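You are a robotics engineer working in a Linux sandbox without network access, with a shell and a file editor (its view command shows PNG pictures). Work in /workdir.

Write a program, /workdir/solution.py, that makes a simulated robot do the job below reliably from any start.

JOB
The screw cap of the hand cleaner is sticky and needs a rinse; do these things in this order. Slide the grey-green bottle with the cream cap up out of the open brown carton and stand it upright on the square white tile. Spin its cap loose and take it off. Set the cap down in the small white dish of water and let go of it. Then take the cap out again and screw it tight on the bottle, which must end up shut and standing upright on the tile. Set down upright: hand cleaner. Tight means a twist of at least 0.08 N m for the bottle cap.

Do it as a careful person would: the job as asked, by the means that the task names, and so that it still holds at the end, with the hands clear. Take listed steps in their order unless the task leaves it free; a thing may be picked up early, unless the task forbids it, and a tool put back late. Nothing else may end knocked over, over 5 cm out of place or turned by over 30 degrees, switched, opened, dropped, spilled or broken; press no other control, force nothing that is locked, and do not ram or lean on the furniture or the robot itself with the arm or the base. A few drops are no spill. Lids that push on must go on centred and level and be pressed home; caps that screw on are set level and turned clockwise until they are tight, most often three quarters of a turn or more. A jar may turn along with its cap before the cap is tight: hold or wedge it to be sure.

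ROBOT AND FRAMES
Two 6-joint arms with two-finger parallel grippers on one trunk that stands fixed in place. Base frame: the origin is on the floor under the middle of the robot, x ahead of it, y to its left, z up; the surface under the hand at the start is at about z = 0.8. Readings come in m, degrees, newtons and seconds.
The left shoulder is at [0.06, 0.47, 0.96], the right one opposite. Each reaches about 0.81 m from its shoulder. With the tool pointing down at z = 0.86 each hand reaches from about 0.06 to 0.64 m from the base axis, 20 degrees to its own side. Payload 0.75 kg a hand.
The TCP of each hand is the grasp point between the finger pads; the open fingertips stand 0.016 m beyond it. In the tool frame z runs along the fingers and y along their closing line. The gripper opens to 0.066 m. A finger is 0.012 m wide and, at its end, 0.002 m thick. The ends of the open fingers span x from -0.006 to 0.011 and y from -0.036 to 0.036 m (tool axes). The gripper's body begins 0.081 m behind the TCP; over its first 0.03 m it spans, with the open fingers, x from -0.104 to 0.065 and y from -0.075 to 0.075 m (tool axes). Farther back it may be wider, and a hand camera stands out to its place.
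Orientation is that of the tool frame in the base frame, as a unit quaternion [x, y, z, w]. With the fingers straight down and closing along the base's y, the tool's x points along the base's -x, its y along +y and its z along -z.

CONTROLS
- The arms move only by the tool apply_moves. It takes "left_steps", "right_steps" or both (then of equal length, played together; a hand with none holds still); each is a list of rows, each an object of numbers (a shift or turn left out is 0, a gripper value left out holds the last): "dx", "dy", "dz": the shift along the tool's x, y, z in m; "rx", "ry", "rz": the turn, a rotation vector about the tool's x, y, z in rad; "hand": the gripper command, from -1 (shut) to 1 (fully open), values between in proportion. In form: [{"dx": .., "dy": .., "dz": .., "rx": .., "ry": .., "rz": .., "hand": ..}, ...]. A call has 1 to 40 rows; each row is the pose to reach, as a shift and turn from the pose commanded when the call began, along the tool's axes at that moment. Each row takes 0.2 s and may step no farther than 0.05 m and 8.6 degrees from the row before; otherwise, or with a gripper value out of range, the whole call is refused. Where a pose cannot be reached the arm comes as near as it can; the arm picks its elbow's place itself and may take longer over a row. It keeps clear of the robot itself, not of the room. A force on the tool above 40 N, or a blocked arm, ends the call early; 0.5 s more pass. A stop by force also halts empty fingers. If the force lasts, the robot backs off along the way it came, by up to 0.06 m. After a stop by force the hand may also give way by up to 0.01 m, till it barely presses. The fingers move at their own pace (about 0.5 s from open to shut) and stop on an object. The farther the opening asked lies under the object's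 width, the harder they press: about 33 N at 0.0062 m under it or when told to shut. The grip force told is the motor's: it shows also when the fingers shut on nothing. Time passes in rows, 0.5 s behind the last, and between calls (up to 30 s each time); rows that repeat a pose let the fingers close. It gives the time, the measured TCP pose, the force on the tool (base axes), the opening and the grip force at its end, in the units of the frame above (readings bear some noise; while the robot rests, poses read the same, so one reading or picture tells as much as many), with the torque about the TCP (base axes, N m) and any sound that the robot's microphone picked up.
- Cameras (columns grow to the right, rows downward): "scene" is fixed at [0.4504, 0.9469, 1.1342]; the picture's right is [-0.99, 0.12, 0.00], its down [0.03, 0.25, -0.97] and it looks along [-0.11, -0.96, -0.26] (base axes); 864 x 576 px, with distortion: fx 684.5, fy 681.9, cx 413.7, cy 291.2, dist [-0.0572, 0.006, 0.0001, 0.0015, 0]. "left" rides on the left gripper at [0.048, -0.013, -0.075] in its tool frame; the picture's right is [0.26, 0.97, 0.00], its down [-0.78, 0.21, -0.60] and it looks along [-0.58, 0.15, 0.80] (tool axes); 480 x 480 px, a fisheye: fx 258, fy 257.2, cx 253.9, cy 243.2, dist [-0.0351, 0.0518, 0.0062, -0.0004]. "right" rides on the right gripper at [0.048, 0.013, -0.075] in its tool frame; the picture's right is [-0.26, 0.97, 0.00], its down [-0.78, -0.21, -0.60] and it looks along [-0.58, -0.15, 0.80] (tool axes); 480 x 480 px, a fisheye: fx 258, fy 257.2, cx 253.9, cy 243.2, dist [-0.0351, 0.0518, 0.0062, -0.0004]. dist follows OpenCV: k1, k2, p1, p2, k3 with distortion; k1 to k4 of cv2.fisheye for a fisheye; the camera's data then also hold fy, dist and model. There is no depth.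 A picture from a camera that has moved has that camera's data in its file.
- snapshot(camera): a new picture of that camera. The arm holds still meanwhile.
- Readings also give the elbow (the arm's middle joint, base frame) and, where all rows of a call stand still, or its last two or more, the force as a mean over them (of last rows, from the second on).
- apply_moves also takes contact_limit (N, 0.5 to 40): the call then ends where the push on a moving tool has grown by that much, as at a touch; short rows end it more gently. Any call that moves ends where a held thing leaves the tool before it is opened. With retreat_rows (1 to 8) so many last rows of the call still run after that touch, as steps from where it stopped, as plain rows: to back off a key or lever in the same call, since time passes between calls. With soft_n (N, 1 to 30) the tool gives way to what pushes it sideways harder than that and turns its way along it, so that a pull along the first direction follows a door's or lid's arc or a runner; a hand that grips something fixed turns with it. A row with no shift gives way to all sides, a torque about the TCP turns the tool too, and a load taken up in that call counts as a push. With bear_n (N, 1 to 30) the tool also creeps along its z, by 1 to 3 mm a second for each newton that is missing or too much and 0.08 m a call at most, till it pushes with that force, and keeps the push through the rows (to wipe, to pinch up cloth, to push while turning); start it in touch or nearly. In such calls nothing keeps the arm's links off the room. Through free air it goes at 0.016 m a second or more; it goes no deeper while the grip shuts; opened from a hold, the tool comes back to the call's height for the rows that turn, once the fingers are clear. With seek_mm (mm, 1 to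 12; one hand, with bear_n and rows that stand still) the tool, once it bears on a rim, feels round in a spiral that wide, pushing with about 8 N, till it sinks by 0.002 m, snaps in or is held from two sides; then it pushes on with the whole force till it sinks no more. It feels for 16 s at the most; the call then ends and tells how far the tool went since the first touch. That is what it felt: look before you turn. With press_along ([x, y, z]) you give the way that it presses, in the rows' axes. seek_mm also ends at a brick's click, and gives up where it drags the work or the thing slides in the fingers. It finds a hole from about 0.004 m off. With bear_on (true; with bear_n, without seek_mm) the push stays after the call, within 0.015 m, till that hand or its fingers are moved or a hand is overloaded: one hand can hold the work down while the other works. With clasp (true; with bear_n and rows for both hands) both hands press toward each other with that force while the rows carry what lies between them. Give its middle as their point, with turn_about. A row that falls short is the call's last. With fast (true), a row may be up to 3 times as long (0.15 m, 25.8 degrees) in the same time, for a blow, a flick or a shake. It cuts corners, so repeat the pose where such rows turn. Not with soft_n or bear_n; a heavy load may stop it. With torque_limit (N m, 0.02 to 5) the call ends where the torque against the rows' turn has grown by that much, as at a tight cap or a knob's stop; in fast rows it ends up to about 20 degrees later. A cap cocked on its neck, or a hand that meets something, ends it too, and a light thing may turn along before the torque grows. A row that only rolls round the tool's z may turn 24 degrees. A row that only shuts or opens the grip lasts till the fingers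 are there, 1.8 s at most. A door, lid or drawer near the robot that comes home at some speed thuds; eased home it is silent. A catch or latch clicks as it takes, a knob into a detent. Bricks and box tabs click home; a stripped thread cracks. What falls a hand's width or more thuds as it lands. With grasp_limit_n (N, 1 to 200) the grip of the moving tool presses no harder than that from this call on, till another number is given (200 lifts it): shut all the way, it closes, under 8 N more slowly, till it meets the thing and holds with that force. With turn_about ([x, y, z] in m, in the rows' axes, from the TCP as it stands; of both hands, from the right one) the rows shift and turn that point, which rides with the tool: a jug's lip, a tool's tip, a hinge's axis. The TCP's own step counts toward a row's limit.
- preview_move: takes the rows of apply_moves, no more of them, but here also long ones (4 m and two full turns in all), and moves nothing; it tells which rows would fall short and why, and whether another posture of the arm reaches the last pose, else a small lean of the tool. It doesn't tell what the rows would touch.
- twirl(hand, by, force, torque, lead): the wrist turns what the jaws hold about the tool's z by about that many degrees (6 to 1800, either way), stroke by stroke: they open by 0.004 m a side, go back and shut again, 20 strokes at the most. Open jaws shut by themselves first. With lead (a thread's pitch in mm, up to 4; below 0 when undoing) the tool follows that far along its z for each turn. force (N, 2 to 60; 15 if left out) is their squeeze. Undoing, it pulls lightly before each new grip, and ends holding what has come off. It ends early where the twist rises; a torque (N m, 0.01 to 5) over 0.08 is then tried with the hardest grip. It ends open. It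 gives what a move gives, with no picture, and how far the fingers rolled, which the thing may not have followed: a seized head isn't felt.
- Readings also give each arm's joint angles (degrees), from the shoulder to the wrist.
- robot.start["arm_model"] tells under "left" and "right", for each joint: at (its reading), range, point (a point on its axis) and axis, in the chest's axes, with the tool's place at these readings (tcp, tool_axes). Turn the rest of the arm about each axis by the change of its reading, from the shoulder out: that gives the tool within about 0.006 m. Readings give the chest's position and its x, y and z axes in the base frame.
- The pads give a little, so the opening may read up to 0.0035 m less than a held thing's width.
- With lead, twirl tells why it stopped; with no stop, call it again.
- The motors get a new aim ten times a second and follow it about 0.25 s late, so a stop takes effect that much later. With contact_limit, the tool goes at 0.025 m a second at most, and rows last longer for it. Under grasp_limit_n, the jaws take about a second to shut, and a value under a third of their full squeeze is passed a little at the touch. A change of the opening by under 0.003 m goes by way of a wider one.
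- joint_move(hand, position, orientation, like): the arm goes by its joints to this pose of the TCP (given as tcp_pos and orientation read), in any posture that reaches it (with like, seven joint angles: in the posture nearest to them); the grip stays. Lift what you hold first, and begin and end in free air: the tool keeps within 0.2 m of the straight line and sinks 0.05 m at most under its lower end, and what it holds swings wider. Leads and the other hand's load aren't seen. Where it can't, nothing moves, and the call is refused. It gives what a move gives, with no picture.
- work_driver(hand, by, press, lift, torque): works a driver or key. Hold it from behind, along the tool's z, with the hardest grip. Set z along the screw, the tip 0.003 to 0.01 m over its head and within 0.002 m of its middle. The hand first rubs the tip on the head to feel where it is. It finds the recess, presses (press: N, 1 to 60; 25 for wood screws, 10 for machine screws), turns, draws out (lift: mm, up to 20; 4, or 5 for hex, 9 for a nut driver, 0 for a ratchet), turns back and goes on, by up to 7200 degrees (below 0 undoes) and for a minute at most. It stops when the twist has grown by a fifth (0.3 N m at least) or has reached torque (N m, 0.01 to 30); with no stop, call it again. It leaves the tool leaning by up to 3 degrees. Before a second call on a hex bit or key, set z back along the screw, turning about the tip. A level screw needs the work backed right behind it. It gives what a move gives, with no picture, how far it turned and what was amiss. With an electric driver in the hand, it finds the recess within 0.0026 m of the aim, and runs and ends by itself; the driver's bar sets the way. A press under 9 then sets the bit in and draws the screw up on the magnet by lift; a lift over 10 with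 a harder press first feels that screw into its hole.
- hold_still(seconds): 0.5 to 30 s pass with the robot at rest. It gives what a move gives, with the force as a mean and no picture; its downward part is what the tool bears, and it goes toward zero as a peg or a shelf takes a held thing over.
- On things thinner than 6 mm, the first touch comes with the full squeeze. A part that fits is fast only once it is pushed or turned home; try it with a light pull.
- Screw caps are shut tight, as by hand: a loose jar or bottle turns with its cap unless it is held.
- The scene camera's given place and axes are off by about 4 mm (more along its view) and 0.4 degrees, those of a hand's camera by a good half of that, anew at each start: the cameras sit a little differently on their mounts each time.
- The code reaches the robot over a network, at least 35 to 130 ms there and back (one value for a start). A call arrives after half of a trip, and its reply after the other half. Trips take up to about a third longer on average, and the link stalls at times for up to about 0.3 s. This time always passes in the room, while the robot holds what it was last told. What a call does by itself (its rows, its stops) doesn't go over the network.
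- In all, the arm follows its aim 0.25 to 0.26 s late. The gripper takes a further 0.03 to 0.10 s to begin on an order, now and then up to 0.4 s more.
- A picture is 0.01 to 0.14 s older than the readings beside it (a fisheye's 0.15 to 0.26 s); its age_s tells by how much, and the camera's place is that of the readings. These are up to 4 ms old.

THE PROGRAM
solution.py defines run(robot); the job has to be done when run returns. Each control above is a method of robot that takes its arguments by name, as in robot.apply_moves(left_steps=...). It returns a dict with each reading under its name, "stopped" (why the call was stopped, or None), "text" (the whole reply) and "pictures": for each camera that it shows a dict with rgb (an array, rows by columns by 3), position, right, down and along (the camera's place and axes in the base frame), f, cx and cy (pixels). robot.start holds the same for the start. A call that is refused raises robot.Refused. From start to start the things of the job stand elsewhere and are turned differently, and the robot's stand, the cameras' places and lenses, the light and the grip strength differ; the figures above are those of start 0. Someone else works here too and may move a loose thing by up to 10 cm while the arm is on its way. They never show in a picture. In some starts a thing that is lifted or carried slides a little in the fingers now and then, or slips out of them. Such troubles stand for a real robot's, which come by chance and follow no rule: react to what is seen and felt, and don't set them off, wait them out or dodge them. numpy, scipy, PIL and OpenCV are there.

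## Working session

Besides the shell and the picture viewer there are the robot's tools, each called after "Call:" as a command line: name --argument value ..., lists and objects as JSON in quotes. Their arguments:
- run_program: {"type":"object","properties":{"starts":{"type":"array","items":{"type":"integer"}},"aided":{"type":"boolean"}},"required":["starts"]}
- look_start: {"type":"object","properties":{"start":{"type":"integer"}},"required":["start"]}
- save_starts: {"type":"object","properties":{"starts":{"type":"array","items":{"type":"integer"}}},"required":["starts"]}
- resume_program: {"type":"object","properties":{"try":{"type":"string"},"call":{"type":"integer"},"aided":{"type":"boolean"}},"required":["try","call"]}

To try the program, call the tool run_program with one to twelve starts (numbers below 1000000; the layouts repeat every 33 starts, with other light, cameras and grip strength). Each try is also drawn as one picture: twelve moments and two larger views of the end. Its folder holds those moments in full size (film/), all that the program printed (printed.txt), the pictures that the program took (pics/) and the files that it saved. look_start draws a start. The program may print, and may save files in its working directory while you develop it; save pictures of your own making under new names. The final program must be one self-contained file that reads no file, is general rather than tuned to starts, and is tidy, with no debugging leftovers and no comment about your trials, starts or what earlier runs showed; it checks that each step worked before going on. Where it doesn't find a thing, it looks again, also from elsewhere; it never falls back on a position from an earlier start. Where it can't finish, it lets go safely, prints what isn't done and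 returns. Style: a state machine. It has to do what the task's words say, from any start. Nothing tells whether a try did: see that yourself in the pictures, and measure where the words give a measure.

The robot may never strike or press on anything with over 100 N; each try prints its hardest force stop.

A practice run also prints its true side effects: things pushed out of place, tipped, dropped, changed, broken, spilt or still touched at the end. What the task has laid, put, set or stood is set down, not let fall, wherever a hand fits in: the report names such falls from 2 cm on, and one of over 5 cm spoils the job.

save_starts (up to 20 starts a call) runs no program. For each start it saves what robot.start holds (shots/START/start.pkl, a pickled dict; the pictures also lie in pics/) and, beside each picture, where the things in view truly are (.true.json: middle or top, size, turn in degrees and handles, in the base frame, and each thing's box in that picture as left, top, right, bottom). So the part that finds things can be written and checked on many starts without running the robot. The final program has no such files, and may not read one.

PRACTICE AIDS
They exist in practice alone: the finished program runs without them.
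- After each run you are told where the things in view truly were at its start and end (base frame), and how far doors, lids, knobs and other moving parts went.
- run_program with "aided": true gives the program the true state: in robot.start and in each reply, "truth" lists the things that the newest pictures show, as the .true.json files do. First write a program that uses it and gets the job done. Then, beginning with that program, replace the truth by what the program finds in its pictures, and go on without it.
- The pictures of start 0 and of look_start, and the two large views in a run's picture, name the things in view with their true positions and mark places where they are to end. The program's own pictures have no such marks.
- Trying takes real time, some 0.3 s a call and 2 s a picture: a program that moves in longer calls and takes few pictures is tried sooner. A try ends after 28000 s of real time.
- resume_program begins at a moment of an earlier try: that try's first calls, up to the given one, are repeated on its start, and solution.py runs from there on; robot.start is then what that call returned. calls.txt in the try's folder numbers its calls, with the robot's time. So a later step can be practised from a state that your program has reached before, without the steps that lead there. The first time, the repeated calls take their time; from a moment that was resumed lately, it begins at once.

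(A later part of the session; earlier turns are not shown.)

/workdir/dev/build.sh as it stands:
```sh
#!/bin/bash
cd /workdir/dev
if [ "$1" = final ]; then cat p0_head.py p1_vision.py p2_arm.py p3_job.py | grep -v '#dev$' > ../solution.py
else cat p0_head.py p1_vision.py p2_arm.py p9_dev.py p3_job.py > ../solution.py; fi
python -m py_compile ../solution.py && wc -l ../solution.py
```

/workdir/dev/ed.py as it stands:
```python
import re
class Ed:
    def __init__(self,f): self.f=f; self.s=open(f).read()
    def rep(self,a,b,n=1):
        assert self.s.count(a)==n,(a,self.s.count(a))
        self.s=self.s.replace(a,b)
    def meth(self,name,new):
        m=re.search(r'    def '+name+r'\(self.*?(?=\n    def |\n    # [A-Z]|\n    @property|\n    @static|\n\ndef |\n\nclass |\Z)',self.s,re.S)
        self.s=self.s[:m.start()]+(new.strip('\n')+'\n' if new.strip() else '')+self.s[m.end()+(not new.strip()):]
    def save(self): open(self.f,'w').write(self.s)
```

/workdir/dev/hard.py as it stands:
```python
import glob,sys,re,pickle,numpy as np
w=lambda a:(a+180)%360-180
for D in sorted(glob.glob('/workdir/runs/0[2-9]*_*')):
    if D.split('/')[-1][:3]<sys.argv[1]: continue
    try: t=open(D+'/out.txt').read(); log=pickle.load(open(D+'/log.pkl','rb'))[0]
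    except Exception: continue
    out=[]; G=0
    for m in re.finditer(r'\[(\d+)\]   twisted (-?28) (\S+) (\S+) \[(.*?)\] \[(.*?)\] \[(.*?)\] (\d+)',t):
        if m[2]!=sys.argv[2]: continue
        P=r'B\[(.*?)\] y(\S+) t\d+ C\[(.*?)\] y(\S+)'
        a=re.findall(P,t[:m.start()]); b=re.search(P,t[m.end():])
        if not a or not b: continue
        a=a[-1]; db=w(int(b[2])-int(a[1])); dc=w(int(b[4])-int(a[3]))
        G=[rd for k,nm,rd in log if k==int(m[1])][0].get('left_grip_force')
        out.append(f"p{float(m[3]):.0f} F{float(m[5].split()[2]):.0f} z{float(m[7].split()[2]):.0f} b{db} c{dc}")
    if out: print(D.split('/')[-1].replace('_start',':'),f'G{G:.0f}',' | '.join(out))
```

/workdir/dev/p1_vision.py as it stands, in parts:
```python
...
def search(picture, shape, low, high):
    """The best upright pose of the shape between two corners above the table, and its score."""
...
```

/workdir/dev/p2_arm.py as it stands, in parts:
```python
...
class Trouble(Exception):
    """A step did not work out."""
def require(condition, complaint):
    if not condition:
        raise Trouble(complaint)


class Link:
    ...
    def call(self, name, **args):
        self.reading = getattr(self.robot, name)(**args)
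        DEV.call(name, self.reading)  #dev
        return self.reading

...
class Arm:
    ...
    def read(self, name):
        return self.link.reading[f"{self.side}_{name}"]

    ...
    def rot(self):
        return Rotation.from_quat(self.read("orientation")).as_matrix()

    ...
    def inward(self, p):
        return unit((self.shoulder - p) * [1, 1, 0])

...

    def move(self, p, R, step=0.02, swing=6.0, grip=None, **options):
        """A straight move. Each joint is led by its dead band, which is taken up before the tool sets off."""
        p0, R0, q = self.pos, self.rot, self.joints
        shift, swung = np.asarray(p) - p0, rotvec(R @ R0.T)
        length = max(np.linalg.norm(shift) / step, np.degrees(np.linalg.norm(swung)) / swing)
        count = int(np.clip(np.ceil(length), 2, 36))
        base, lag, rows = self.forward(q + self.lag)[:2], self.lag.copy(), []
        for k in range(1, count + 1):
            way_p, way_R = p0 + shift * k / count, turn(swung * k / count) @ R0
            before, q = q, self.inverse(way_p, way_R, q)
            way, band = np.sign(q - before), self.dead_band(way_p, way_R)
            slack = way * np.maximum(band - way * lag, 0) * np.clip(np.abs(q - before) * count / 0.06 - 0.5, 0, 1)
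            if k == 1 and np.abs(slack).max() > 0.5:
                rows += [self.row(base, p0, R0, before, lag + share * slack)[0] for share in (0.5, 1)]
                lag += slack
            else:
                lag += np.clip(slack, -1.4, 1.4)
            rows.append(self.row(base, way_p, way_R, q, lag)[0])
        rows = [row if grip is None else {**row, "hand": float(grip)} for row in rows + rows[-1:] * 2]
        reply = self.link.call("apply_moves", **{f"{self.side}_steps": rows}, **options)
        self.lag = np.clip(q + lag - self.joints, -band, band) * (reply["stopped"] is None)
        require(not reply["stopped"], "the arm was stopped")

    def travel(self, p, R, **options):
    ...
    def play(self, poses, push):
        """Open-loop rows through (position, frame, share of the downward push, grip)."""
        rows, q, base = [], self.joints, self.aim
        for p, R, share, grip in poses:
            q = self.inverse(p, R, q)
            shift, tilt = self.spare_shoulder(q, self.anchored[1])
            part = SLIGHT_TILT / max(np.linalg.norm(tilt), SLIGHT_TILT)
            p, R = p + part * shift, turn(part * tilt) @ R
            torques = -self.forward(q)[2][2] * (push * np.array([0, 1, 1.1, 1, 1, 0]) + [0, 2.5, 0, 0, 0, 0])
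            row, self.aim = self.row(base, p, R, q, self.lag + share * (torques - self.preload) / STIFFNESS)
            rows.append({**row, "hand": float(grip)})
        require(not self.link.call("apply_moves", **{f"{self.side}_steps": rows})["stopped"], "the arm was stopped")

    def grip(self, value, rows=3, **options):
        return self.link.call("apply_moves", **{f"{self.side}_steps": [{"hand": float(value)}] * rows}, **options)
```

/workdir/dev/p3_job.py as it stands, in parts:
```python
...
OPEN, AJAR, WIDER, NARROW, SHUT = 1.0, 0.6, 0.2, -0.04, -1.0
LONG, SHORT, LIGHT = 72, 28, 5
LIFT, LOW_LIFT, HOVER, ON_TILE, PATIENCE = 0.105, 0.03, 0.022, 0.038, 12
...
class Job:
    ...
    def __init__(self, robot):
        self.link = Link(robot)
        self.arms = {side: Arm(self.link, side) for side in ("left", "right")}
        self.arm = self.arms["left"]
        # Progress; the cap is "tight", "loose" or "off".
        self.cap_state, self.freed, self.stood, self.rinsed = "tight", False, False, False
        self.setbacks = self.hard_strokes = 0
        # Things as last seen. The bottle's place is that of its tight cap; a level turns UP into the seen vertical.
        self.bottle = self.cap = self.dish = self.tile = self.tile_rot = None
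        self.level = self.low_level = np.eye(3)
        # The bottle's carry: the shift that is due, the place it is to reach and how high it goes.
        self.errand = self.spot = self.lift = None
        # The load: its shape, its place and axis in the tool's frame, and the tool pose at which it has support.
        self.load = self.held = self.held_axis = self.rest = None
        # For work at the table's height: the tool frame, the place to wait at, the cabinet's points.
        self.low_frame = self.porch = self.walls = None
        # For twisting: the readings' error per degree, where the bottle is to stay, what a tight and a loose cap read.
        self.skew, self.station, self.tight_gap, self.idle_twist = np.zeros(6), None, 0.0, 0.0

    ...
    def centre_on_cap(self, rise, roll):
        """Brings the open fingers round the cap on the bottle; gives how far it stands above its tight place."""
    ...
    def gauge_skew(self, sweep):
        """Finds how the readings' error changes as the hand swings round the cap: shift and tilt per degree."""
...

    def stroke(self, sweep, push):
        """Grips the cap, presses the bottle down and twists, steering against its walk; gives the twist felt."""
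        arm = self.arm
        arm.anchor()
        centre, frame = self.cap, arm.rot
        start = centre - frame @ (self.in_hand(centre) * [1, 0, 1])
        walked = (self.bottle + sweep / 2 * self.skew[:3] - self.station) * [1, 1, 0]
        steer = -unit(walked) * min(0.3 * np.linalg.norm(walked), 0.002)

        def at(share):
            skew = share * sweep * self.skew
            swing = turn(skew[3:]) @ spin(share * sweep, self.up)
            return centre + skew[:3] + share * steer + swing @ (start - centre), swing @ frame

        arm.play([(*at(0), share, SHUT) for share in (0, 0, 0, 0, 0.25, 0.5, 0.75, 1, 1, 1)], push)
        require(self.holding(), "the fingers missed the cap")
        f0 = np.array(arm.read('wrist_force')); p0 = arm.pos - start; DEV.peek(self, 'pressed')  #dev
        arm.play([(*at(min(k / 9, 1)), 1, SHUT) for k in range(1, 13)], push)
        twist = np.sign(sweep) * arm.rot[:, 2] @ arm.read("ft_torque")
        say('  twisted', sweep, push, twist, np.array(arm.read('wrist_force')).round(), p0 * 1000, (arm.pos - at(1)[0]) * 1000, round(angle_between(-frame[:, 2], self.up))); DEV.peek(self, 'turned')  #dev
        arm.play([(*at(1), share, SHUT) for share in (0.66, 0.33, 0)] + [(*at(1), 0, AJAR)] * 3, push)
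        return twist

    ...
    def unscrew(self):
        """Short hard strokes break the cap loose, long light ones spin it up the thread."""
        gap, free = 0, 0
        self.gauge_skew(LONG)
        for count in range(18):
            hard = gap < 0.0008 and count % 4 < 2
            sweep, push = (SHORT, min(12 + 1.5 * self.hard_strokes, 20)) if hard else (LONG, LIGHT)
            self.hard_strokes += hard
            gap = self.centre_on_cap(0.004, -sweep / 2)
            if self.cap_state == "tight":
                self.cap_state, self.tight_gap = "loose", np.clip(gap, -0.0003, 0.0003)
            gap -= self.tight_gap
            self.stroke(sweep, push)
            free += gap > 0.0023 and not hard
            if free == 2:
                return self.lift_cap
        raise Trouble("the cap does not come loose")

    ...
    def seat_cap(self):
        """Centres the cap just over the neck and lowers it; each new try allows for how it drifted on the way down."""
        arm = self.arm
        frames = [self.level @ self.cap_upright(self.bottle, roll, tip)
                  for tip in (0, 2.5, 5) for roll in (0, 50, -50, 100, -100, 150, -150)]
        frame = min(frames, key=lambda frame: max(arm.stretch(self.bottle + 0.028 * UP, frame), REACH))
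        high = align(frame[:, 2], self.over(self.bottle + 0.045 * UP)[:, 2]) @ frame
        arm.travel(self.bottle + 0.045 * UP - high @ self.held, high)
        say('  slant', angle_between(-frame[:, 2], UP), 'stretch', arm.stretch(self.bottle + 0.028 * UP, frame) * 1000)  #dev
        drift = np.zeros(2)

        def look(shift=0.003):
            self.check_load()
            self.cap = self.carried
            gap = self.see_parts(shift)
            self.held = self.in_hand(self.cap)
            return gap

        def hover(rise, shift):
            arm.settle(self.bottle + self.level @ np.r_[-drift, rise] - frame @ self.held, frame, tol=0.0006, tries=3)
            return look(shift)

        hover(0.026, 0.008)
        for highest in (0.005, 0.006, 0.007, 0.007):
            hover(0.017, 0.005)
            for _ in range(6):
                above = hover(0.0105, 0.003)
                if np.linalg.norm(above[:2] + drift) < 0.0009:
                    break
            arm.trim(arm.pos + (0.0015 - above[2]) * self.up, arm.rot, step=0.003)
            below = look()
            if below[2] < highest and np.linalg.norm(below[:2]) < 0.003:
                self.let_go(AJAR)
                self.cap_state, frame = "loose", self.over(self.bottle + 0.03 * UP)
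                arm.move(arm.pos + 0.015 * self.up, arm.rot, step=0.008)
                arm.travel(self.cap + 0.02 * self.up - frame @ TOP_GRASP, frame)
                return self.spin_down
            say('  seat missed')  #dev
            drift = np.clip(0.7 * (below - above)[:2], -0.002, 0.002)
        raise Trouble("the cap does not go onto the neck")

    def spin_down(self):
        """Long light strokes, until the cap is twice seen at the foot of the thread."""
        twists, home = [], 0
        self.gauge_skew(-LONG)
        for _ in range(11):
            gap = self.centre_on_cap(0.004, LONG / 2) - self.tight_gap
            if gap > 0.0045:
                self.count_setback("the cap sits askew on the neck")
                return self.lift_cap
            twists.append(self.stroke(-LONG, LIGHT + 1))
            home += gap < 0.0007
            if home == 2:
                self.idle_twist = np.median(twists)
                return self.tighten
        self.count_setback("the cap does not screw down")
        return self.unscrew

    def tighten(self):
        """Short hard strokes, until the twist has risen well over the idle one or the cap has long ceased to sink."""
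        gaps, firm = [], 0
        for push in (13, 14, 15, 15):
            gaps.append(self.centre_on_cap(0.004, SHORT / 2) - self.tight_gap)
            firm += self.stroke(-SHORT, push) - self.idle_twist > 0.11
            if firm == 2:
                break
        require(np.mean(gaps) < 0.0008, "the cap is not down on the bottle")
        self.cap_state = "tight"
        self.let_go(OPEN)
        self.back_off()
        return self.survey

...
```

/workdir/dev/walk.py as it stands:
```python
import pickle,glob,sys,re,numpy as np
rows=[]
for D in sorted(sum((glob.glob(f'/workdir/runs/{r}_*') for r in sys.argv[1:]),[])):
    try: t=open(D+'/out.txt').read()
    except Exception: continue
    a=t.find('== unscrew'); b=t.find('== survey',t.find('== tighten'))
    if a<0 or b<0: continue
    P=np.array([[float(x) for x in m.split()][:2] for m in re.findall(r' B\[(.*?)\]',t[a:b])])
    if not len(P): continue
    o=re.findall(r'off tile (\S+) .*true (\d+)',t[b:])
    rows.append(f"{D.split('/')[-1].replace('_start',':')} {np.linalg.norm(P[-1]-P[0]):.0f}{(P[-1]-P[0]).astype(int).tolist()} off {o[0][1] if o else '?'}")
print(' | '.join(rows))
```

```bash
cd /workdir/dev; cat > e1.py <<'E'
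from ed import Ed
e=Ed('p3_job.py')
e.rep("        drift = np.zeros(2)\n","        drift = -0.0005 * arm.inward(self.bottle)[:2]\n")
e.rep("for highest in (0.005, 0.006, 0.007, 0.007):","for highest in (0.0046, 0.0046, 0.0046, 0.006, 0.007):")
e.rep("""            if below[2] < highest and np.linalg.norm(below[:2]) < 0.003:
""","""            sunk = below[2] < 0.0034
            if below[2] < highest and np.linalg.norm(below[:2]) < (0.0022 if sunk else 0.001):
""")
e.rep("LONG, SHORT, LIGHT = 72, 28, 5","LONG, SHORT, LIGHT, HARD = 72, 28, 5, 12.5")
e.rep("        self.setbacks = self.hard_strokes = 0\n","        self.setbacks, self.push = 0, HARD\n")
e.rep('''    def stroke(self, sweep, push):
        """Grips the cap, presses the bottle down and twists, steering against its walk; gives the twist felt."""
        arm = self.arm
''','''    def stroke(self, sweep):
        """Grips the cap, presses the bottle down and twists, steering against its walk; gives the twist felt.

        Short strokes press hard: each one harder than the last, unless the fingers slid down the cap.
        """
        arm, hard = self.arm, abs(sweep) == SHORT
        push = self.push if hard else LIGHT + (sweep < 0)
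''')
e.rep("""        twist = np.sign(sweep) * arm.rot[:, 2] @ arm.read("ft_torque")
""","""        twist, slid = np.sign(sweep) * arm.rot[:, 2] @ arm.read("ft_torque"), (at(1)[0] - arm.pos) @ self.up
        if hard:
            self.push = np.clip(push + np.interp(slid, [0.001, 0.006], [1.5, -1.5]), 10, 18)
""")
e.rep("""            sweep, push = (SHORT, min(12 + 1.5 * self.hard_strokes, 20)) if hard else (LONG, LIGHT)
            self.hard_strokes += hard
""","""            sweep = SHORT if hard else LONG
""")
e.rep("            self.stroke(sweep, push)\n","            self.stroke(sweep)\n")
e.rep("self.stroke(-LONG, LIGHT + 1)","self.stroke(-LONG)")
e.rep("""        gaps, firm = [], 0
        for push in (13, 14, 15, 15):
""","""        gaps, firm, self.push = [], 0, HARD
        for _ in range(4):
""")
e.rep("self.stroke(-SHORT, push)","self.stroke(-SHORT)")
e.save()
e=Ed('p2_arm.py')
e.rep("""        reply = self.link.call("apply_moves", **{f"{self.side}_steps": rows}, **options)
        self.lag = np.clip(q + lag - self.joints, -band, band) * (reply["stopped"] is None)
        require(not reply["stopped"], "the arm was stopped")
""","""        self.send(rows)
        self.lag = np.clip(q + lag - self.joints, -band, band)
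""")
e.rep("def move(self, p, R, step=0.02, swing=6.0, grip=None, **options):","def move(self, p, R, step=0.02, swing=6.0, grip=None):")
e.rep("""        require(not self.link.call("apply_moves", **{f"{self.side}_steps": rows})["stopped"], "the arm was stopped")
""","""        self.send(rows)
""")
e.rep("""    def grip(self, value, rows=3, **options):
        return self.link.call("apply_moves", **{f"{self.side}_steps": [{"hand": float(value)}] * rows}, **options)
""","""    def grip(self, value):
        self.link.call("apply_moves", **{f"{self.side}_steps": [{"hand": float(value)}] * 3})
""")
e.rep("""    def move(self, p, R,""","""    def send(self, rows):
        stopped = self.link.call("apply_moves", **{f"{self.side}_steps": rows})["stopped"]
        if stopped:
            self.lag = np.zeros(6)
            raise Trouble(f"the arm was stopped ({stopped})")

    def move(self, p, R,""")
e.save()
E
python e1.py; grep -n "grip(\|contact_limit\|limit" p3_job.py | cut -c1-120; ./build.sh
```

```text
142:        self.arm.grip(SHUT)
147:        self.arm.grip(opening)
1183 ../solution.py
```

Call:
run_program --starts '[62000,62006,3,29,51004,51006]' --aided true

```text
start 62000: the program ran to its end; ended at 672 s after 371 calls; force stops 0; side effects: none; picture: runs/043_start62000/film.png
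truly, at the start (base frame, m): hand cleaner bottle middle [0.495, -0.062, 0.869], turned 66.0 degrees; baking tile top [0.403, 0.126, 0.805], turned -73.0 degrees; bottle cap middle [0.495, -0.062, 0.936], turned 66.0 degrees; mixing dish top [0.434, 0.319, 0.804], turned -149.0 degrees; baking tile middle [0.403, 0.126, 0.803], turned -73.0 degrees; mixing dish middle [0.434, 0.319, 0.813], turned -149.0 degrees; open carton middle [0.5, -0.07, 0.842], turned 90.0 degrees
truly, at the end (base frame, m): hand cleaner bottle middle [0.414, 0.142, 0.871], turned 113.0 degrees; baking tile top [0.403, 0.126, 0.805], turned -73.0 degrees; bottle cap middle [0.414, 0.142, 0.938], turned -160.0 degrees; mixing dish top [0.434, 0.319, 0.804], turned -149.0 degrees; mixing dish middle [0.434, 0.319, 0.813], turned -149.0 degrees; baking tile middle [0.403, 0.126, 0.803], turned -73.0 degrees; open carton middle [0.5, -0.07, 0.842], turned 90.0 degrees
Setback: the cap does not come loose.
The cap is rinsed and tight, and the bottle stands on the tile.

start 62006: the program ran to its end; ended at 438 s after 251 calls; force stops 0; side effects: none; picture: runs/043_start62006/film.png
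truly, at the start (base frame, m): hand cleaner bottle middle [0.495, -0.062, 0.869], turned 66.0 degrees; baking tile top [0.458, 0.118, 0.805], turned 154.0 degrees; bottle cap middle [0.495, -0.062, 0.936], turned 66.0 degrees; mixing dish top [0.423, 0.325, 0.804], turned -100.0 degrees; mixing dish middle [0.423, 0.325, 0.813], turned -100.0 degrees; open carton middle [0.5, -0.07, 0.842], turned 90.0 degrees; baking tile middle [0.458, 0.118, 0.803], turned 154.0 degrees; top left small parts cabinet drawer middle [0.65, 0.43, 1.048], slid to 0.0 (shut 0.0, open 0.125); second left small parts cabinet drawer middle [0.65, 0.43, 0.975], slid to 0.0 (shut 0.0, open 0.125); marbled clay charm middle [0.649, 0.43, 0.96], turned 180.0 degrees; third left small parts cabinet drawer middle [0.65, 0.43, 0.902], slid to 0.0 (shut 0.0, open 0.125); marbled clay charm middle [0.649, 0.43, 0.887], turned 140.0 degrees; clay mould pack middle [0.724, -0.192, 0.824], turned -43.0 degrees
truly, at the end (base frame, m): hand cleaner bottle middle [0.461, 0.147, 0.871], turned -26.0 degrees; baking tile top [0.458, 0.118, 0.805], turned 154.0 degrees; bottle cap middle [0.461, 0.147, 0.938], turned 81.0 degrees; mixing dish top [0.423, 0.325, 0.804], turned -100.0 degrees; top left small parts cabinet drawer middle [0.65, 0.43, 1.048], slid to 0.0 (shut 0.0, open 0.125); mixing dish middle [0.423, 0.325, 0.813], turned -100.0 degrees; second left small parts cabinet drawer middle [0.65, 0.43, 0.975], slid to 0.0 (shut 0.0, open 0.125); marbled clay charm middle [0.649, 0.43, 0.96], turned 180.0 degrees; open carton middle [0.5, -0.07, 0.842], turned 90.0 degrees; third left small parts cabinet drawer middle [0.65, 0.43, 0.902], slid to 0.0 (shut 0.0, open 0.125); marbled clay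 charm middle [0.649, 0.43, 0.887], turned 140.0 degrees; baking tile middle [0.458, 0.118, 0.803], turned 154.0 degrees
truly, parts that move: top left small parts cabinet drawer slides from 0 (shut) to 125 (open) mm: 0 at the start, 0 to 0 on the way, 0 at the end; second left small parts cabinet drawer slides from 0 (shut) to 125 (open) mm: 0 at the start, 0 to 0 on the way, 0 at the end; third left small parts cabinet drawer slides from 0 (shut) to 125 (open) mm: 0 at the start, 0 to 0 on the way, 0 at the end
The cap is rinsed and tight, and the bottle stands on the tile.

start 3: the program ran to its end; ended at 447 s after 253 calls; force stops 0; side effects: none; picture: runs/043_start3/film.png
truly, at the start (base frame, m): hand cleaner bottle middle [0.495, -0.012, 0.869], turned 66.0 degrees; baking tile top [0.386, 0.167, 0.805], turned -9.0 degrees; bottle cap middle [0.495, -0.012, 0.936], turned 66.0 degrees; mixing dish top [0.435, 0.325, 0.804], turned -29.0 degrees; open carton middle [0.5, -0.02, 0.842], turned 90.0 degrees; baking tile middle [0.386, 0.167, 0.803], turned -9.0 degrees; mixing dish middle [0.435, 0.325, 0.813], turned -29.0 degrees; clay mould pack middle [0.724, -0.142, 0.824], turned -43.0 degrees
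truly, at the end (base frame, m): hand cleaner bottle middle [0.399, 0.17, 0.871], turned 70.0 degrees; baking tile top [0.386, 0.167, 0.805], turned -9.0 degrees; bottle cap middle [0.399, 0.17, 0.938], turned 126.0 degrees; mixing dish top [0.435, 0.325, 0.804], turned -28.0 degrees; mixing dish middle [0.435, 0.325, 0.813], turned -28.0 degrees; baking tile middle [0.386, 0.167, 0.803], turned -9.0 degrees; open carton middle [0.5, -0.02, 0.842], turned 90.0 degrees
The cap is rinsed and tight, and the bottle stands on the tile.

start 29: the program ran to its end; ended at 461 s after 267 calls; force stops 0; side effects: none; picture: runs/043_start29/film.png
truly, at the start (base frame, m): hand cleaner bottle middle [0.495, -0.062, 0.869], turned 66.0 degrees; baking tile top [0.436, 0.123, 0.805], turned 132.0 degrees; bottle cap middle [0.495, -0.062, 0.936], turned 66.0 degrees; mixing dish top [0.474, 0.306, 0.804], turned -57.0 degrees; baking tile middle [0.436, 0.123, 0.803], turned 132.0 degrees; mixing dish middle [0.474, 0.306, 0.813], turned -57.0 degrees; open carton middle [0.5, -0.07, 0.842], turned 90.0 degrees; top left small parts cabinet drawer middle [0.65, 0.43, 1.048], slid to 0.0 (shut 0.0, open 0.125); second left small parts cabinet drawer middle [0.65, 0.43, 0.975], slid to 0.0 (shut 0.0, open 0.125); marbled clay charm middle [0.649, 0.43, 0.96], turned 180.0 degrees
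truly, at the end (base frame, m): hand cleaner bottle middle [0.442, 0.132, 0.871], turned 25.0 degrees; baking tile top [0.436, 0.123, 0.805], turned 132.0 degrees; bottle cap middle [0.442, 0.132, 0.938], turned 113.0 degrees; mixing dish top [0.474, 0.306, 0.804], turned -57.0 degrees; top left small parts cabinet drawer middle [0.65, 0.43, 1.048], slid to 0.0 (shut 0.0, open 0.125); mixing dish middle [0.474, 0.306, 0.813], turned -57.0 degrees; second left small parts cabinet drawer middle [0.65, 0.43, 0.975], slid to 0.0 (shut 0.0, open 0.125); open carton middle [0.491, -0.07, 0.842], turned 89.0 degrees; marbled clay charm middle [0.649, 0.43, 0.96], turned 180.0 degrees; baking tile middle [0.436, 0.123, 0.803], turned 132.0 degrees
truly, parts that move: top left small parts cabinet drawer slides from 0 (shut) to 125 (open) mm: 0 at the start, 0 to 0 on the way, 0 at the end; second left small parts cabinet drawer slides from 0 (shut) to 125 (open) mm: 0 at the start, 0 to 0 on the way, 0 at the end
Setback: the arm was stopped (stopped in row 10 (left hand): the held thing left the tool; the commanded pose is now the measured one).
The cap is rinsed and tight, and the bottle stands on the tile.

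start 51004: the program ran to its end; ended at 594 s after 339 calls; force stops 0; side effects: none; picture: runs/043_start51004/film.png
truly, at the start (base frame, m): hand cleaner bottle middle [0.495, -0.062, 0.869], turned 66.0 degrees; baking tile top [0.494, 0.103, 0.805], turned 171.0 degrees; bottle cap middle [0.495, -0.062, 0.936], turned 66.0 degrees; mixing dish top [0.495, 0.41, 0.804], turned 8.0 degrees; open carton middle [0.5, -0.07, 0.842], turned 90.0 degrees; baking tile middle [0.494, 0.103, 0.803], turned 171.0 degrees; mixing dish middle [0.495, 0.41, 0.813], turned 8.0 degrees; top left small parts cabinet drawer middle [0.65, 0.43, 1.048], slid to 0.0 (shut 0.0, open 0.125); second left small parts cabinet drawer middle [0.65, 0.43, 0.975], slid to 0.0 (shut 0.0, open 0.125)
truly, at the end (base frame, m): hand cleaner bottle middle [0.496, 0.103, 0.871], turned -55.0 degrees; baking tile top [0.494, 0.103, 0.805], turned 171.0 degrees; bottle cap middle [0.496, 0.103, 0.938], turned 59.0 degrees; mixing dish top [0.498, 0.408, 0.804], turned 7.0 degrees; top left small parts cabinet drawer middle [0.65, 0.43, 1.048], slid to 0.0 (shut 0.0, open 0.125); second left small parts cabinet drawer middle [0.65, 0.43, 0.975], slid to 0.0 (shut 0.0, open 0.125); mixing dish middle [0.498, 0.408, 0.813], turned 7.0 degrees; open carton middle [0.5, -0.07, 0.842], turned 90.0 degrees; third left small parts cabinet drawer middle [0.65, 0.43, 0.902], slid to 0.0 (shut 0.0, open 0.125)
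truly, parts that move: top left small parts cabinet drawer slides from 0 (shut) to 125 (open) mm: 0 at the start, 0 to 0 on the way, 0 at the end; second left small parts cabinet drawer slides from 0 (shut) to 125 (open) mm: 0 at the start, 0 to 0 on the way, 0 at the end; third left small parts cabinet drawer slides from 0 (shut) to 125 (open) mm: 0 at the start, 0 to 0 on the way, 0 at the end; bottom left small parts cabinet drawer slides from 0 (shut) to 125 (open) mm: 0 at the start, 0 to 0 on the way, 0 at the end; bottom second small parts cabinet drawer slides from 0 (shut) to 125 (open) mm: 0 at the start, 0 to 0 on the way, 0 at the end
The cap is rinsed and tight, and the bottle stands on the tile.

start 51006: the program ran to its end; ended at 480 s after 285 calls; force stops 0; side effects: none; picture: runs/043_start51006/film.png
truly, at the start (base frame, m): hand cleaner bottle middle [0.545, -0.062, 0.869], turned 66.0 degrees; baking tile top [0.576, 0.106, 0.805], turned 176.0 degrees; bottle cap middle [0.545, -0.062, 0.936], turned 66.0 degrees; mixing dish top [0.407, 0.275, 0.804], turned 93.0 degrees; mixing dish middle [0.407, 0.275, 0.813], turned 93.0 degrees; baking tile middle [0.576, 0.106, 0.803], turned 176.0 degrees; open carton middle [0.55, -0.07, 0.842], turned 90.0 degrees
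truly, at the end (base frame, m): hand cleaner bottle middle [0.572, 0.106, 0.871], turned -52.0 degrees; baking tile top [0.576, 0.106, 0.805], turned 176.0 degrees; bottle cap middle [0.572, 0.106, 0.938], turned 50.0 degrees; mixing dish top [0.406, 0.277, 0.804], turned 95.0 degrees; mixing dish middle [0.406, 0.277, 0.813], turned 95.0 degrees; open carton middle [0.55, -0.07, 0.842], turned 90.0 degrees
The cap is rinsed and tight, and the bottle stands on the tile.
```

```bash
cd /workdir/dev; python hard.py 043 28 | cut -c1-250; python hard.py 043 -28 | cut -c1-200; python seat.py 043 20 | cut -c1-150; python walk.py 043; grep -n "SETBACK\|AGAIN" ../runs/043*/out.txt | cut -c1-200
```

```text
043:29 G22 p12 F9 z-6 b12 c12 | p11 F13 z-1 b5 c28
043:3 G20 p12 F12 z-7 b11 c11 | p11 F15 z-2 b3 c24 | p12 F8 z-1 b-1 c27 | p13 F17 z-2 b-1 c20
043:51004 G23 p12 F16 z-6 b3 c4 | p11 F9 z-3 b19 c18 | p11 F21 z-3 b12 c16 | p12 F15 z-1 b16 c22 | p13 F16 z-3 b0 c15 | p14 F13 z-1 b0 c26
043:51006 G21 p12 F11 z-1 b19 c24 | p14 F22 z-2 b2 c25
043:62000 G26 p12 F8 z-6 b9 c9 | p11 F16 z-3 b20 c20 | p11 F19 z-4 b13 c13 | p11 F16 z-3 b20 c20 | p11 F15 z-3 b12 c13 | p12 F15 z-6 b5 c4 | p10 F16 z-1 b2 c29 | p12 F19 z-1 b0 c28 | p13 F15 z-1 b0 c27 | p15 F14 z-4 b0 c23
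043:62006 G28 p12 F13 z-3 b12 c18 | p13 F9 z-0 b1 c28
043:29 G22 p12 F16 z-5 b-8 c-12 | p12 F18 z-2 b-20 c-26
043:3 G21 p12 F12 z-0 b-22 c-26 | p14 F8 z-5 b-8 c-8 | p13 F15 z-7 b-16 c-16
043:51004 G23 p12 F17 z-5 b-11 c-12 | p11 F8 z-3 b-17 c-24 | p12 F11 z-2 b-14 c-20
043:51006 G21 p12 F21 z-3 b-14 c-16 | p13 F18 z-2 b-18 c-23
043:62000 G26 p12 F9 z-1 b-13 c-27 | p14 F19 z-5 b-20 c-20 | p13 F14 z-3 b-18 c-18
043:62006 G28 p12 F15 z-0 b-21 c-27 | p14 F16 z-5 b-8 c-7 | p13 F11 z0 b-26 c-26
7
043:62006 above [-0.   0.1 11.9] below [ 1.3 -0.9  4.9] F[ 15. -13.   5.] true [1, -1, 6, '1'] -> MISSED
043:62006 above [-0.7  1.   9.3] below [ 0.6 -0.1  3. ] F[ 18. -14.   4.] true [0, -1, 4, '1'] -> [0, 0, 3, '0']
043:29 above [-0.2  0.6  6.8] below [-0.3 -0.4  3.7] F[10. -9.  2.] true [0, 0, 4, '2'] -> [0, 0, 3, '0']
043:51006 above [-0.8  0.8  9.8] below [-0.2 -0.3  3.2] F[ 7. -5.  8.] true [-1, -1, 3, '1'] -> [0, 0, 3, '0']
043:51004 above [-0.8  0.3 10.7] below [0.3 0.2 2.3] F[ 15. -12.  12.] true [1, 0, 3, '1'] -> [0, 0, 3, '0']
043:3 above [-0.   0.5 10.1] below [-0.3  0.2  3.6] F[ 4. -4.  7.] true [0, 0, 4, '2'] -> [0, 0, 3, '0']
043:62000 above [ 0.2  0.8 10. ] below [ 0.3 -0.1  2.4] F[ 3. -2.  6.] true [1, 0, 3, '1'] -> [0, 0, 3, '0']
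[0.34282418 0.36055513 0.36055513 0.55413813 0.99742128]
043:29 8[3, 7] off 10 | 043:3 11[9, 6] off 12 | 043:51004 9[7, 6] off 35 | 043:51006 18[3, 18] off 40 | 043:62000 14[8, 12] off 15 | 043:62006 10[1, 10] off 27
../runs/043_start29/out.txt:17:[22] SETBACK the arm was stopped (stopped in row 10 (left hand): the held thing left the tool; the commanded pose is now the measured one) 
../runs/043_start51004/out.txt:286:[311] AGAIN the bottle does not come to stand on the tile
../runs/043_start51006/out.txt:242:[260] AGAIN the bottle does not come to stand on the tile
../runs/043_start62000/out.txt:28:[35] AGAIN the bottle does not come to stand on the tile
../runs/043_start62000/out.txt:176:[205] SETBACK the cap does not come loose 
```

```bash
cd /workdir/dev; for s in 29 3 51004 62000 62006; do echo $s $(grep "twisted -" ../runs/043_start$s/out.txt | awk '{printf "%s p%s t%s | ", $1,$4,$5}' | sed 's/\(\.[0-9][0-9]\)[0-9]*/\1/g'); done; cat > exp3.txt <<'E'
job.cap_state = 'loose'
def exp():
    job.gauge_skew(LONG)
    for p in (2, 4, 4, 6, 6, 8, 8, 10, 10, 12, 12, 6, 4, 2, 2):
        job.centre_on_cap(0.004, -SHORT / 2); job.push = p; job.stroke(SHORT)
    job.centre_on_cap(0.004, 0)
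state = exp
E
n=$(grep "twisted -28" ../runs/043_start29/out.txt | tail -1 | sed 's/\[\([0-9]*\)\].*/\1/'); echo $((n+1)); ./mk_resume.sh 043_start29 $((n+1)) "$(cat exp3.txt)"
```

```text
29 [205] p6 t0.07 | [214] p6 t0.07 | [220] p6 t0.07 | [231] p6 t0.02 | [238] p6 t0.11 | [245] p6 t0.11 | [251] p12.5 t0.19 | [261] p11.69 t0.2 |
3 [188] p6 t0.05 | [193] p6 t0.08 | [201] p6 t0.05 | [208] p6 t0.09 | [215] p6 t0.03 | [222] p6 t0.13 | [232] p12.5 t0.22 | [241] p14.0 t0.12 | [246] p12.98 t0.2 |
51004 [247] p6 t0.03 | [253] p6 t0.05 | [262] p6 t-0.01 | [268] p6 t0.01 | [274] p6 t0.13 | [281] p6 t0.08 | [287] p12.5 t0.18 | [294] p11.48 t0.13 | [305] p11.93 t0.22 |
62000 [314] p6 t0.05 | [320] p6 t0.06 | [327] p6 t0.06 | [333] p6 t0.04 | [340] p6 t0.02 | [347] p6 t0.1 | [353] p12.5 t0.15 | [358] p14.0 t0.2 | [365] p13.08 t0.21 |
62006 [186] p6 t0.08 | [192] p6 t0.09 | [198] p6 t0.03 | [204] p6 t0.02 | [215] p6 t0.08 | [221] p6 t0.13 | [230] p12.5 t0.22 | [239] p14.0 t0.12 | [245] p13.14 t0.19 |
262
```

Call:
resume_program --try "043_start29" --call 262 --aided true

```text
start 29: the program ran to its end; ended at 682 s after 139 calls; force stops 0; side effects: none; picture: runs/044_start29/film.png
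truly, at the start (base frame, m): hand cleaner bottle middle [0.495, -0.062, 0.869], turned 66.0 degrees; baking tile top [0.436, 0.123, 0.805], turned 132.0 degrees; bottle cap middle [0.495, -0.062, 0.936], turned 66.0 degrees; mixing dish top [0.474, 0.306, 0.804], turned -57.0 degrees; baking tile middle [0.436, 0.123, 0.803], turned 132.0 degrees; mixing dish middle [0.474, 0.306, 0.813], turned -57.0 degrees; open carton middle [0.5, -0.07, 0.842], turned 90.0 degrees; top left small parts cabinet drawer middle [0.65, 0.43, 1.048], slid to 0.0 (shut 0.0, open 0.125); second left small parts cabinet drawer middle [0.65, 0.43, 0.975], slid to 0.0 (shut 0.0, open 0.125); marbled clay charm middle [0.649, 0.43, 0.96], turned 180.0 degrees
truly, at the end (base frame, m): hand cleaner bottle middle [0.431, 0.13, 0.871], turned 34.0 degrees; baking tile top [0.436, 0.123, 0.805], turned 132.0 degrees; bottle cap middle [0.431, 0.13, 0.938], turned 123.0 degrees; mixing dish top [0.474, 0.306, 0.804], turned -57.0 degrees; baking tile middle [0.436, 0.123, 0.803], turned 132.0 degrees; mixing dish middle [0.474, 0.306, 0.813], turned -57.0 degrees; open carton middle [0.491, -0.07, 0.842], turned 89.0 degrees; marbled clay charm middle [0.649, 0.43, 0.96], turned 180.0 degrees; second left small parts cabinet drawer middle [0.65, 0.43, 0.975], slid to 0.0 (shut 0.0, open 0.125); top left small parts cabinet drawer middle [0.65, 0.43, 1.048], slid to 0.0 (shut 0.0, open 0.125); copper mica jar middle [0.818, 0.076, 0.819], turned 25.0 degrees; clear plastic box middle [0.811, 0.056, 0.818], turned 64.0 degrees; copper mica jar lid middle [0.823, 0.065, 0.819], turned 25.0 degrees; clay block middle [0.822, 0.201, 0.808], turned 65.0 degrees; silver mica jar lid middle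 [0.827, 0.021, 0.819], turned -17.0 degrees; silver mica jar middle [0.831, 0.033, 0.819], turned -17.0 degrees
truly, parts that move: top left small parts cabinet drawer slides from 0 (shut) to 125 (open) mm: 0 at the start, 0 to 0 on the way, 0 at the end; second left small parts cabinet drawer slides from 0 (shut) to 125 (open) mm: 0 at the start, 0 to 0 on the way, 0 at the end
Not done: rinsing the cap, shutting the bottle.
```

```bash
cd /workdir/dev; cat > undo.py <<'E'
import glob,sys,re,numpy as np
w=lambda a:(a+180)%360-180
for D in sorted(glob.glob(f'/workdir/runs/{sys.argv[1]}*')):
    t=open(D+'/out.txt').read(); out=[]
    for m in re.finditer(r'\[(\d+)\]   twisted (-?\d+) (\S+) (\S+) \[(.*?)\] \[(.*?)\] \[(.*?)\] (\d+)',t):
        P=r'B\[(.*?)\] y(\S+) t\d+ C\[(.*?)\] y(\S+)'
        a=re.findall(P,t[:m.start()]); b=re.search(P,t[m.end():])
        if not a or not b: continue
        a=a[-1]; db=w(int(b[2])-int(a[1])); dc=w(int(b[4])-int(a[3]))
        out.append(f"p{float(m[3]):.0f} t{m[4]} z{float(m[7].split()[2]):.0f} b{db} rel{dc-db}")
    print(D.split('/')[-1],' | '.join(out))
E
python undo.py 044
```

```text
044_start29 p2 t0.09 z-1 b28 rel0 | p4 t0.05 z-1 b29 rel0 | p4 t0.11 z-1 b27 rel0 | p6 t0.03 z-1 b29 rel0 | p6 t0.1 z-2 b27 rel0 | p8 t0.12 z-1 b26 rel0 | p8 t0.15 z-2 b26 rel0 | p10 t0.19 z-4 b15 rel1 | p10 t0.17 z-2 b28 rel0 | p12 t0.12 z-4 b13 rel0 | p12 t0.17 z-6 b11 rel0 | p6 t0.11 z-1 b28 rel0 | p4 t0.06 z-2 b27 rel0 | p2 t0.03 z-2 b27 rel0 | p2 t0.05 z-1 b28 rel0
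```

```bash
cd /workdir/dev; cat > e1.py <<'E'
from ed import Ed
e=Ed('p3_job.py')
e.rep("""        gaps, firm, self.push = [], 0, HARD
        for _ in range(4):
""","""        gaps, firm, self.push = [], 0, HARD
        for _ in range(5):
""")
e.rep("if firm == 2:","if firm == 3:")
e.rep("""        for count in range(18):
""","""        for count in range(24):
""")
e.save()
E
python e1.py; ./build.sh final; awk 'length>120' ../solution.py; grep -n "DEV\|say(" ../solution.py; cp ../solution.py final_v10.py; sed -n '/def stroke/,/def inset/p;/def unscrew/,/def lift_cap/p;/def tighten/,/def recover/p' ../solution.py
```

```text
1124 ../solution.py
    def stroke(self, sweep):
        """Grips the cap, presses the bottle down and twists, steering against its walk; gives the twist felt.

        Short strokes press hard: each one harder than the last, unless the fingers slid down the cap.
        """
        arm, hard = self.arm, abs(sweep) == SHORT
        push = self.push if hard else LIGHT + (sweep < 0)
        arm.anchor()
        centre, frame = self.cap, arm.rot
        start = centre - frame @ (self.in_hand(centre) * [1, 0, 1])
        walked = (self.bottle + sweep / 2 * self.skew[:3] - self.station) * [1, 1, 0]
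        steer = -unit(walked) * min(0.3 * np.linalg.norm(walked), 0.002)

        def at(share):
            skew = share * sweep * self.skew
            swing = turn(skew[3:]) @ spin(share * sweep, self.up)
            return centre + skew[:3] + share * steer + swing @ (start - centre), swing @ frame

        arm.play([(*at(0), share, SHUT) for share in (0, 0, 0, 0, 0.25, 0.5, 0.75, 1, 1, 1)], push)
        require(self.holding(), "the fingers missed the cap")
        arm.play([(*at(min(k / 9, 1)), 1, SHUT) for k in range(1, 13)], push)
        twist, slid = np.sign(sweep) * arm.rot[:, 2] @ arm.read("ft_torque"), (at(1)[0] - arm.pos) @ self.up
        if hard:
            self.push = np.clip(push + np.interp(slid, [0.001, 0.006], [1.5, -1.5]), 10, 18)
        arm.play([(*at(1), share, SHUT) for share in (0.66, 0.33, 0)] + [(*at(1), 0, AJAR)] * 3, push)
        return twist

    def inset(self):
    def unscrew(self):
        """Short hard strokes break the cap loose, long light ones spin it up the thread."""
        gap, free = 0, 0
        self.gauge_skew(LONG)
        for count in range(24):
            hard = gap < 0.0008 and count % 4 < 2
            sweep = SHORT if hard else LONG
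            gap = self.centre_on_cap(0.004, -sweep / 2)
            if self.cap_state == "tight":
                self.cap_state, self.tight_gap = "loose", np.clip(gap, -0.0003, 0.0003)
            gap -= self.tight_gap
            self.stroke(sweep)
            free += gap > 0.0023 and not hard
            if free == 2:
                return self.lift_cap
        raise Trouble("the cap does not come loose")

    def lift_cap(self):
    def tighten(self):
        """Short hard strokes, until the twist has risen well over the idle one or the cap has long ceased to sink."""
        gaps, firm, self.push = [], 0, HARD
        for _ in range(5):
            gaps.append(self.centre_on_cap(0.004, SHORT / 2) - self.tight_gap)
            firm += self.stroke(-SHORT) - self.idle_twist > 0.11
            if firm == 3:
                break
        require(np.mean(gaps) < 0.0008, "the cap is not down on the bottle")
        self.cap_state = "tight"
        self.let_go(OPEN)
        self.back_off()
        return self.survey

    def recover(self):
```

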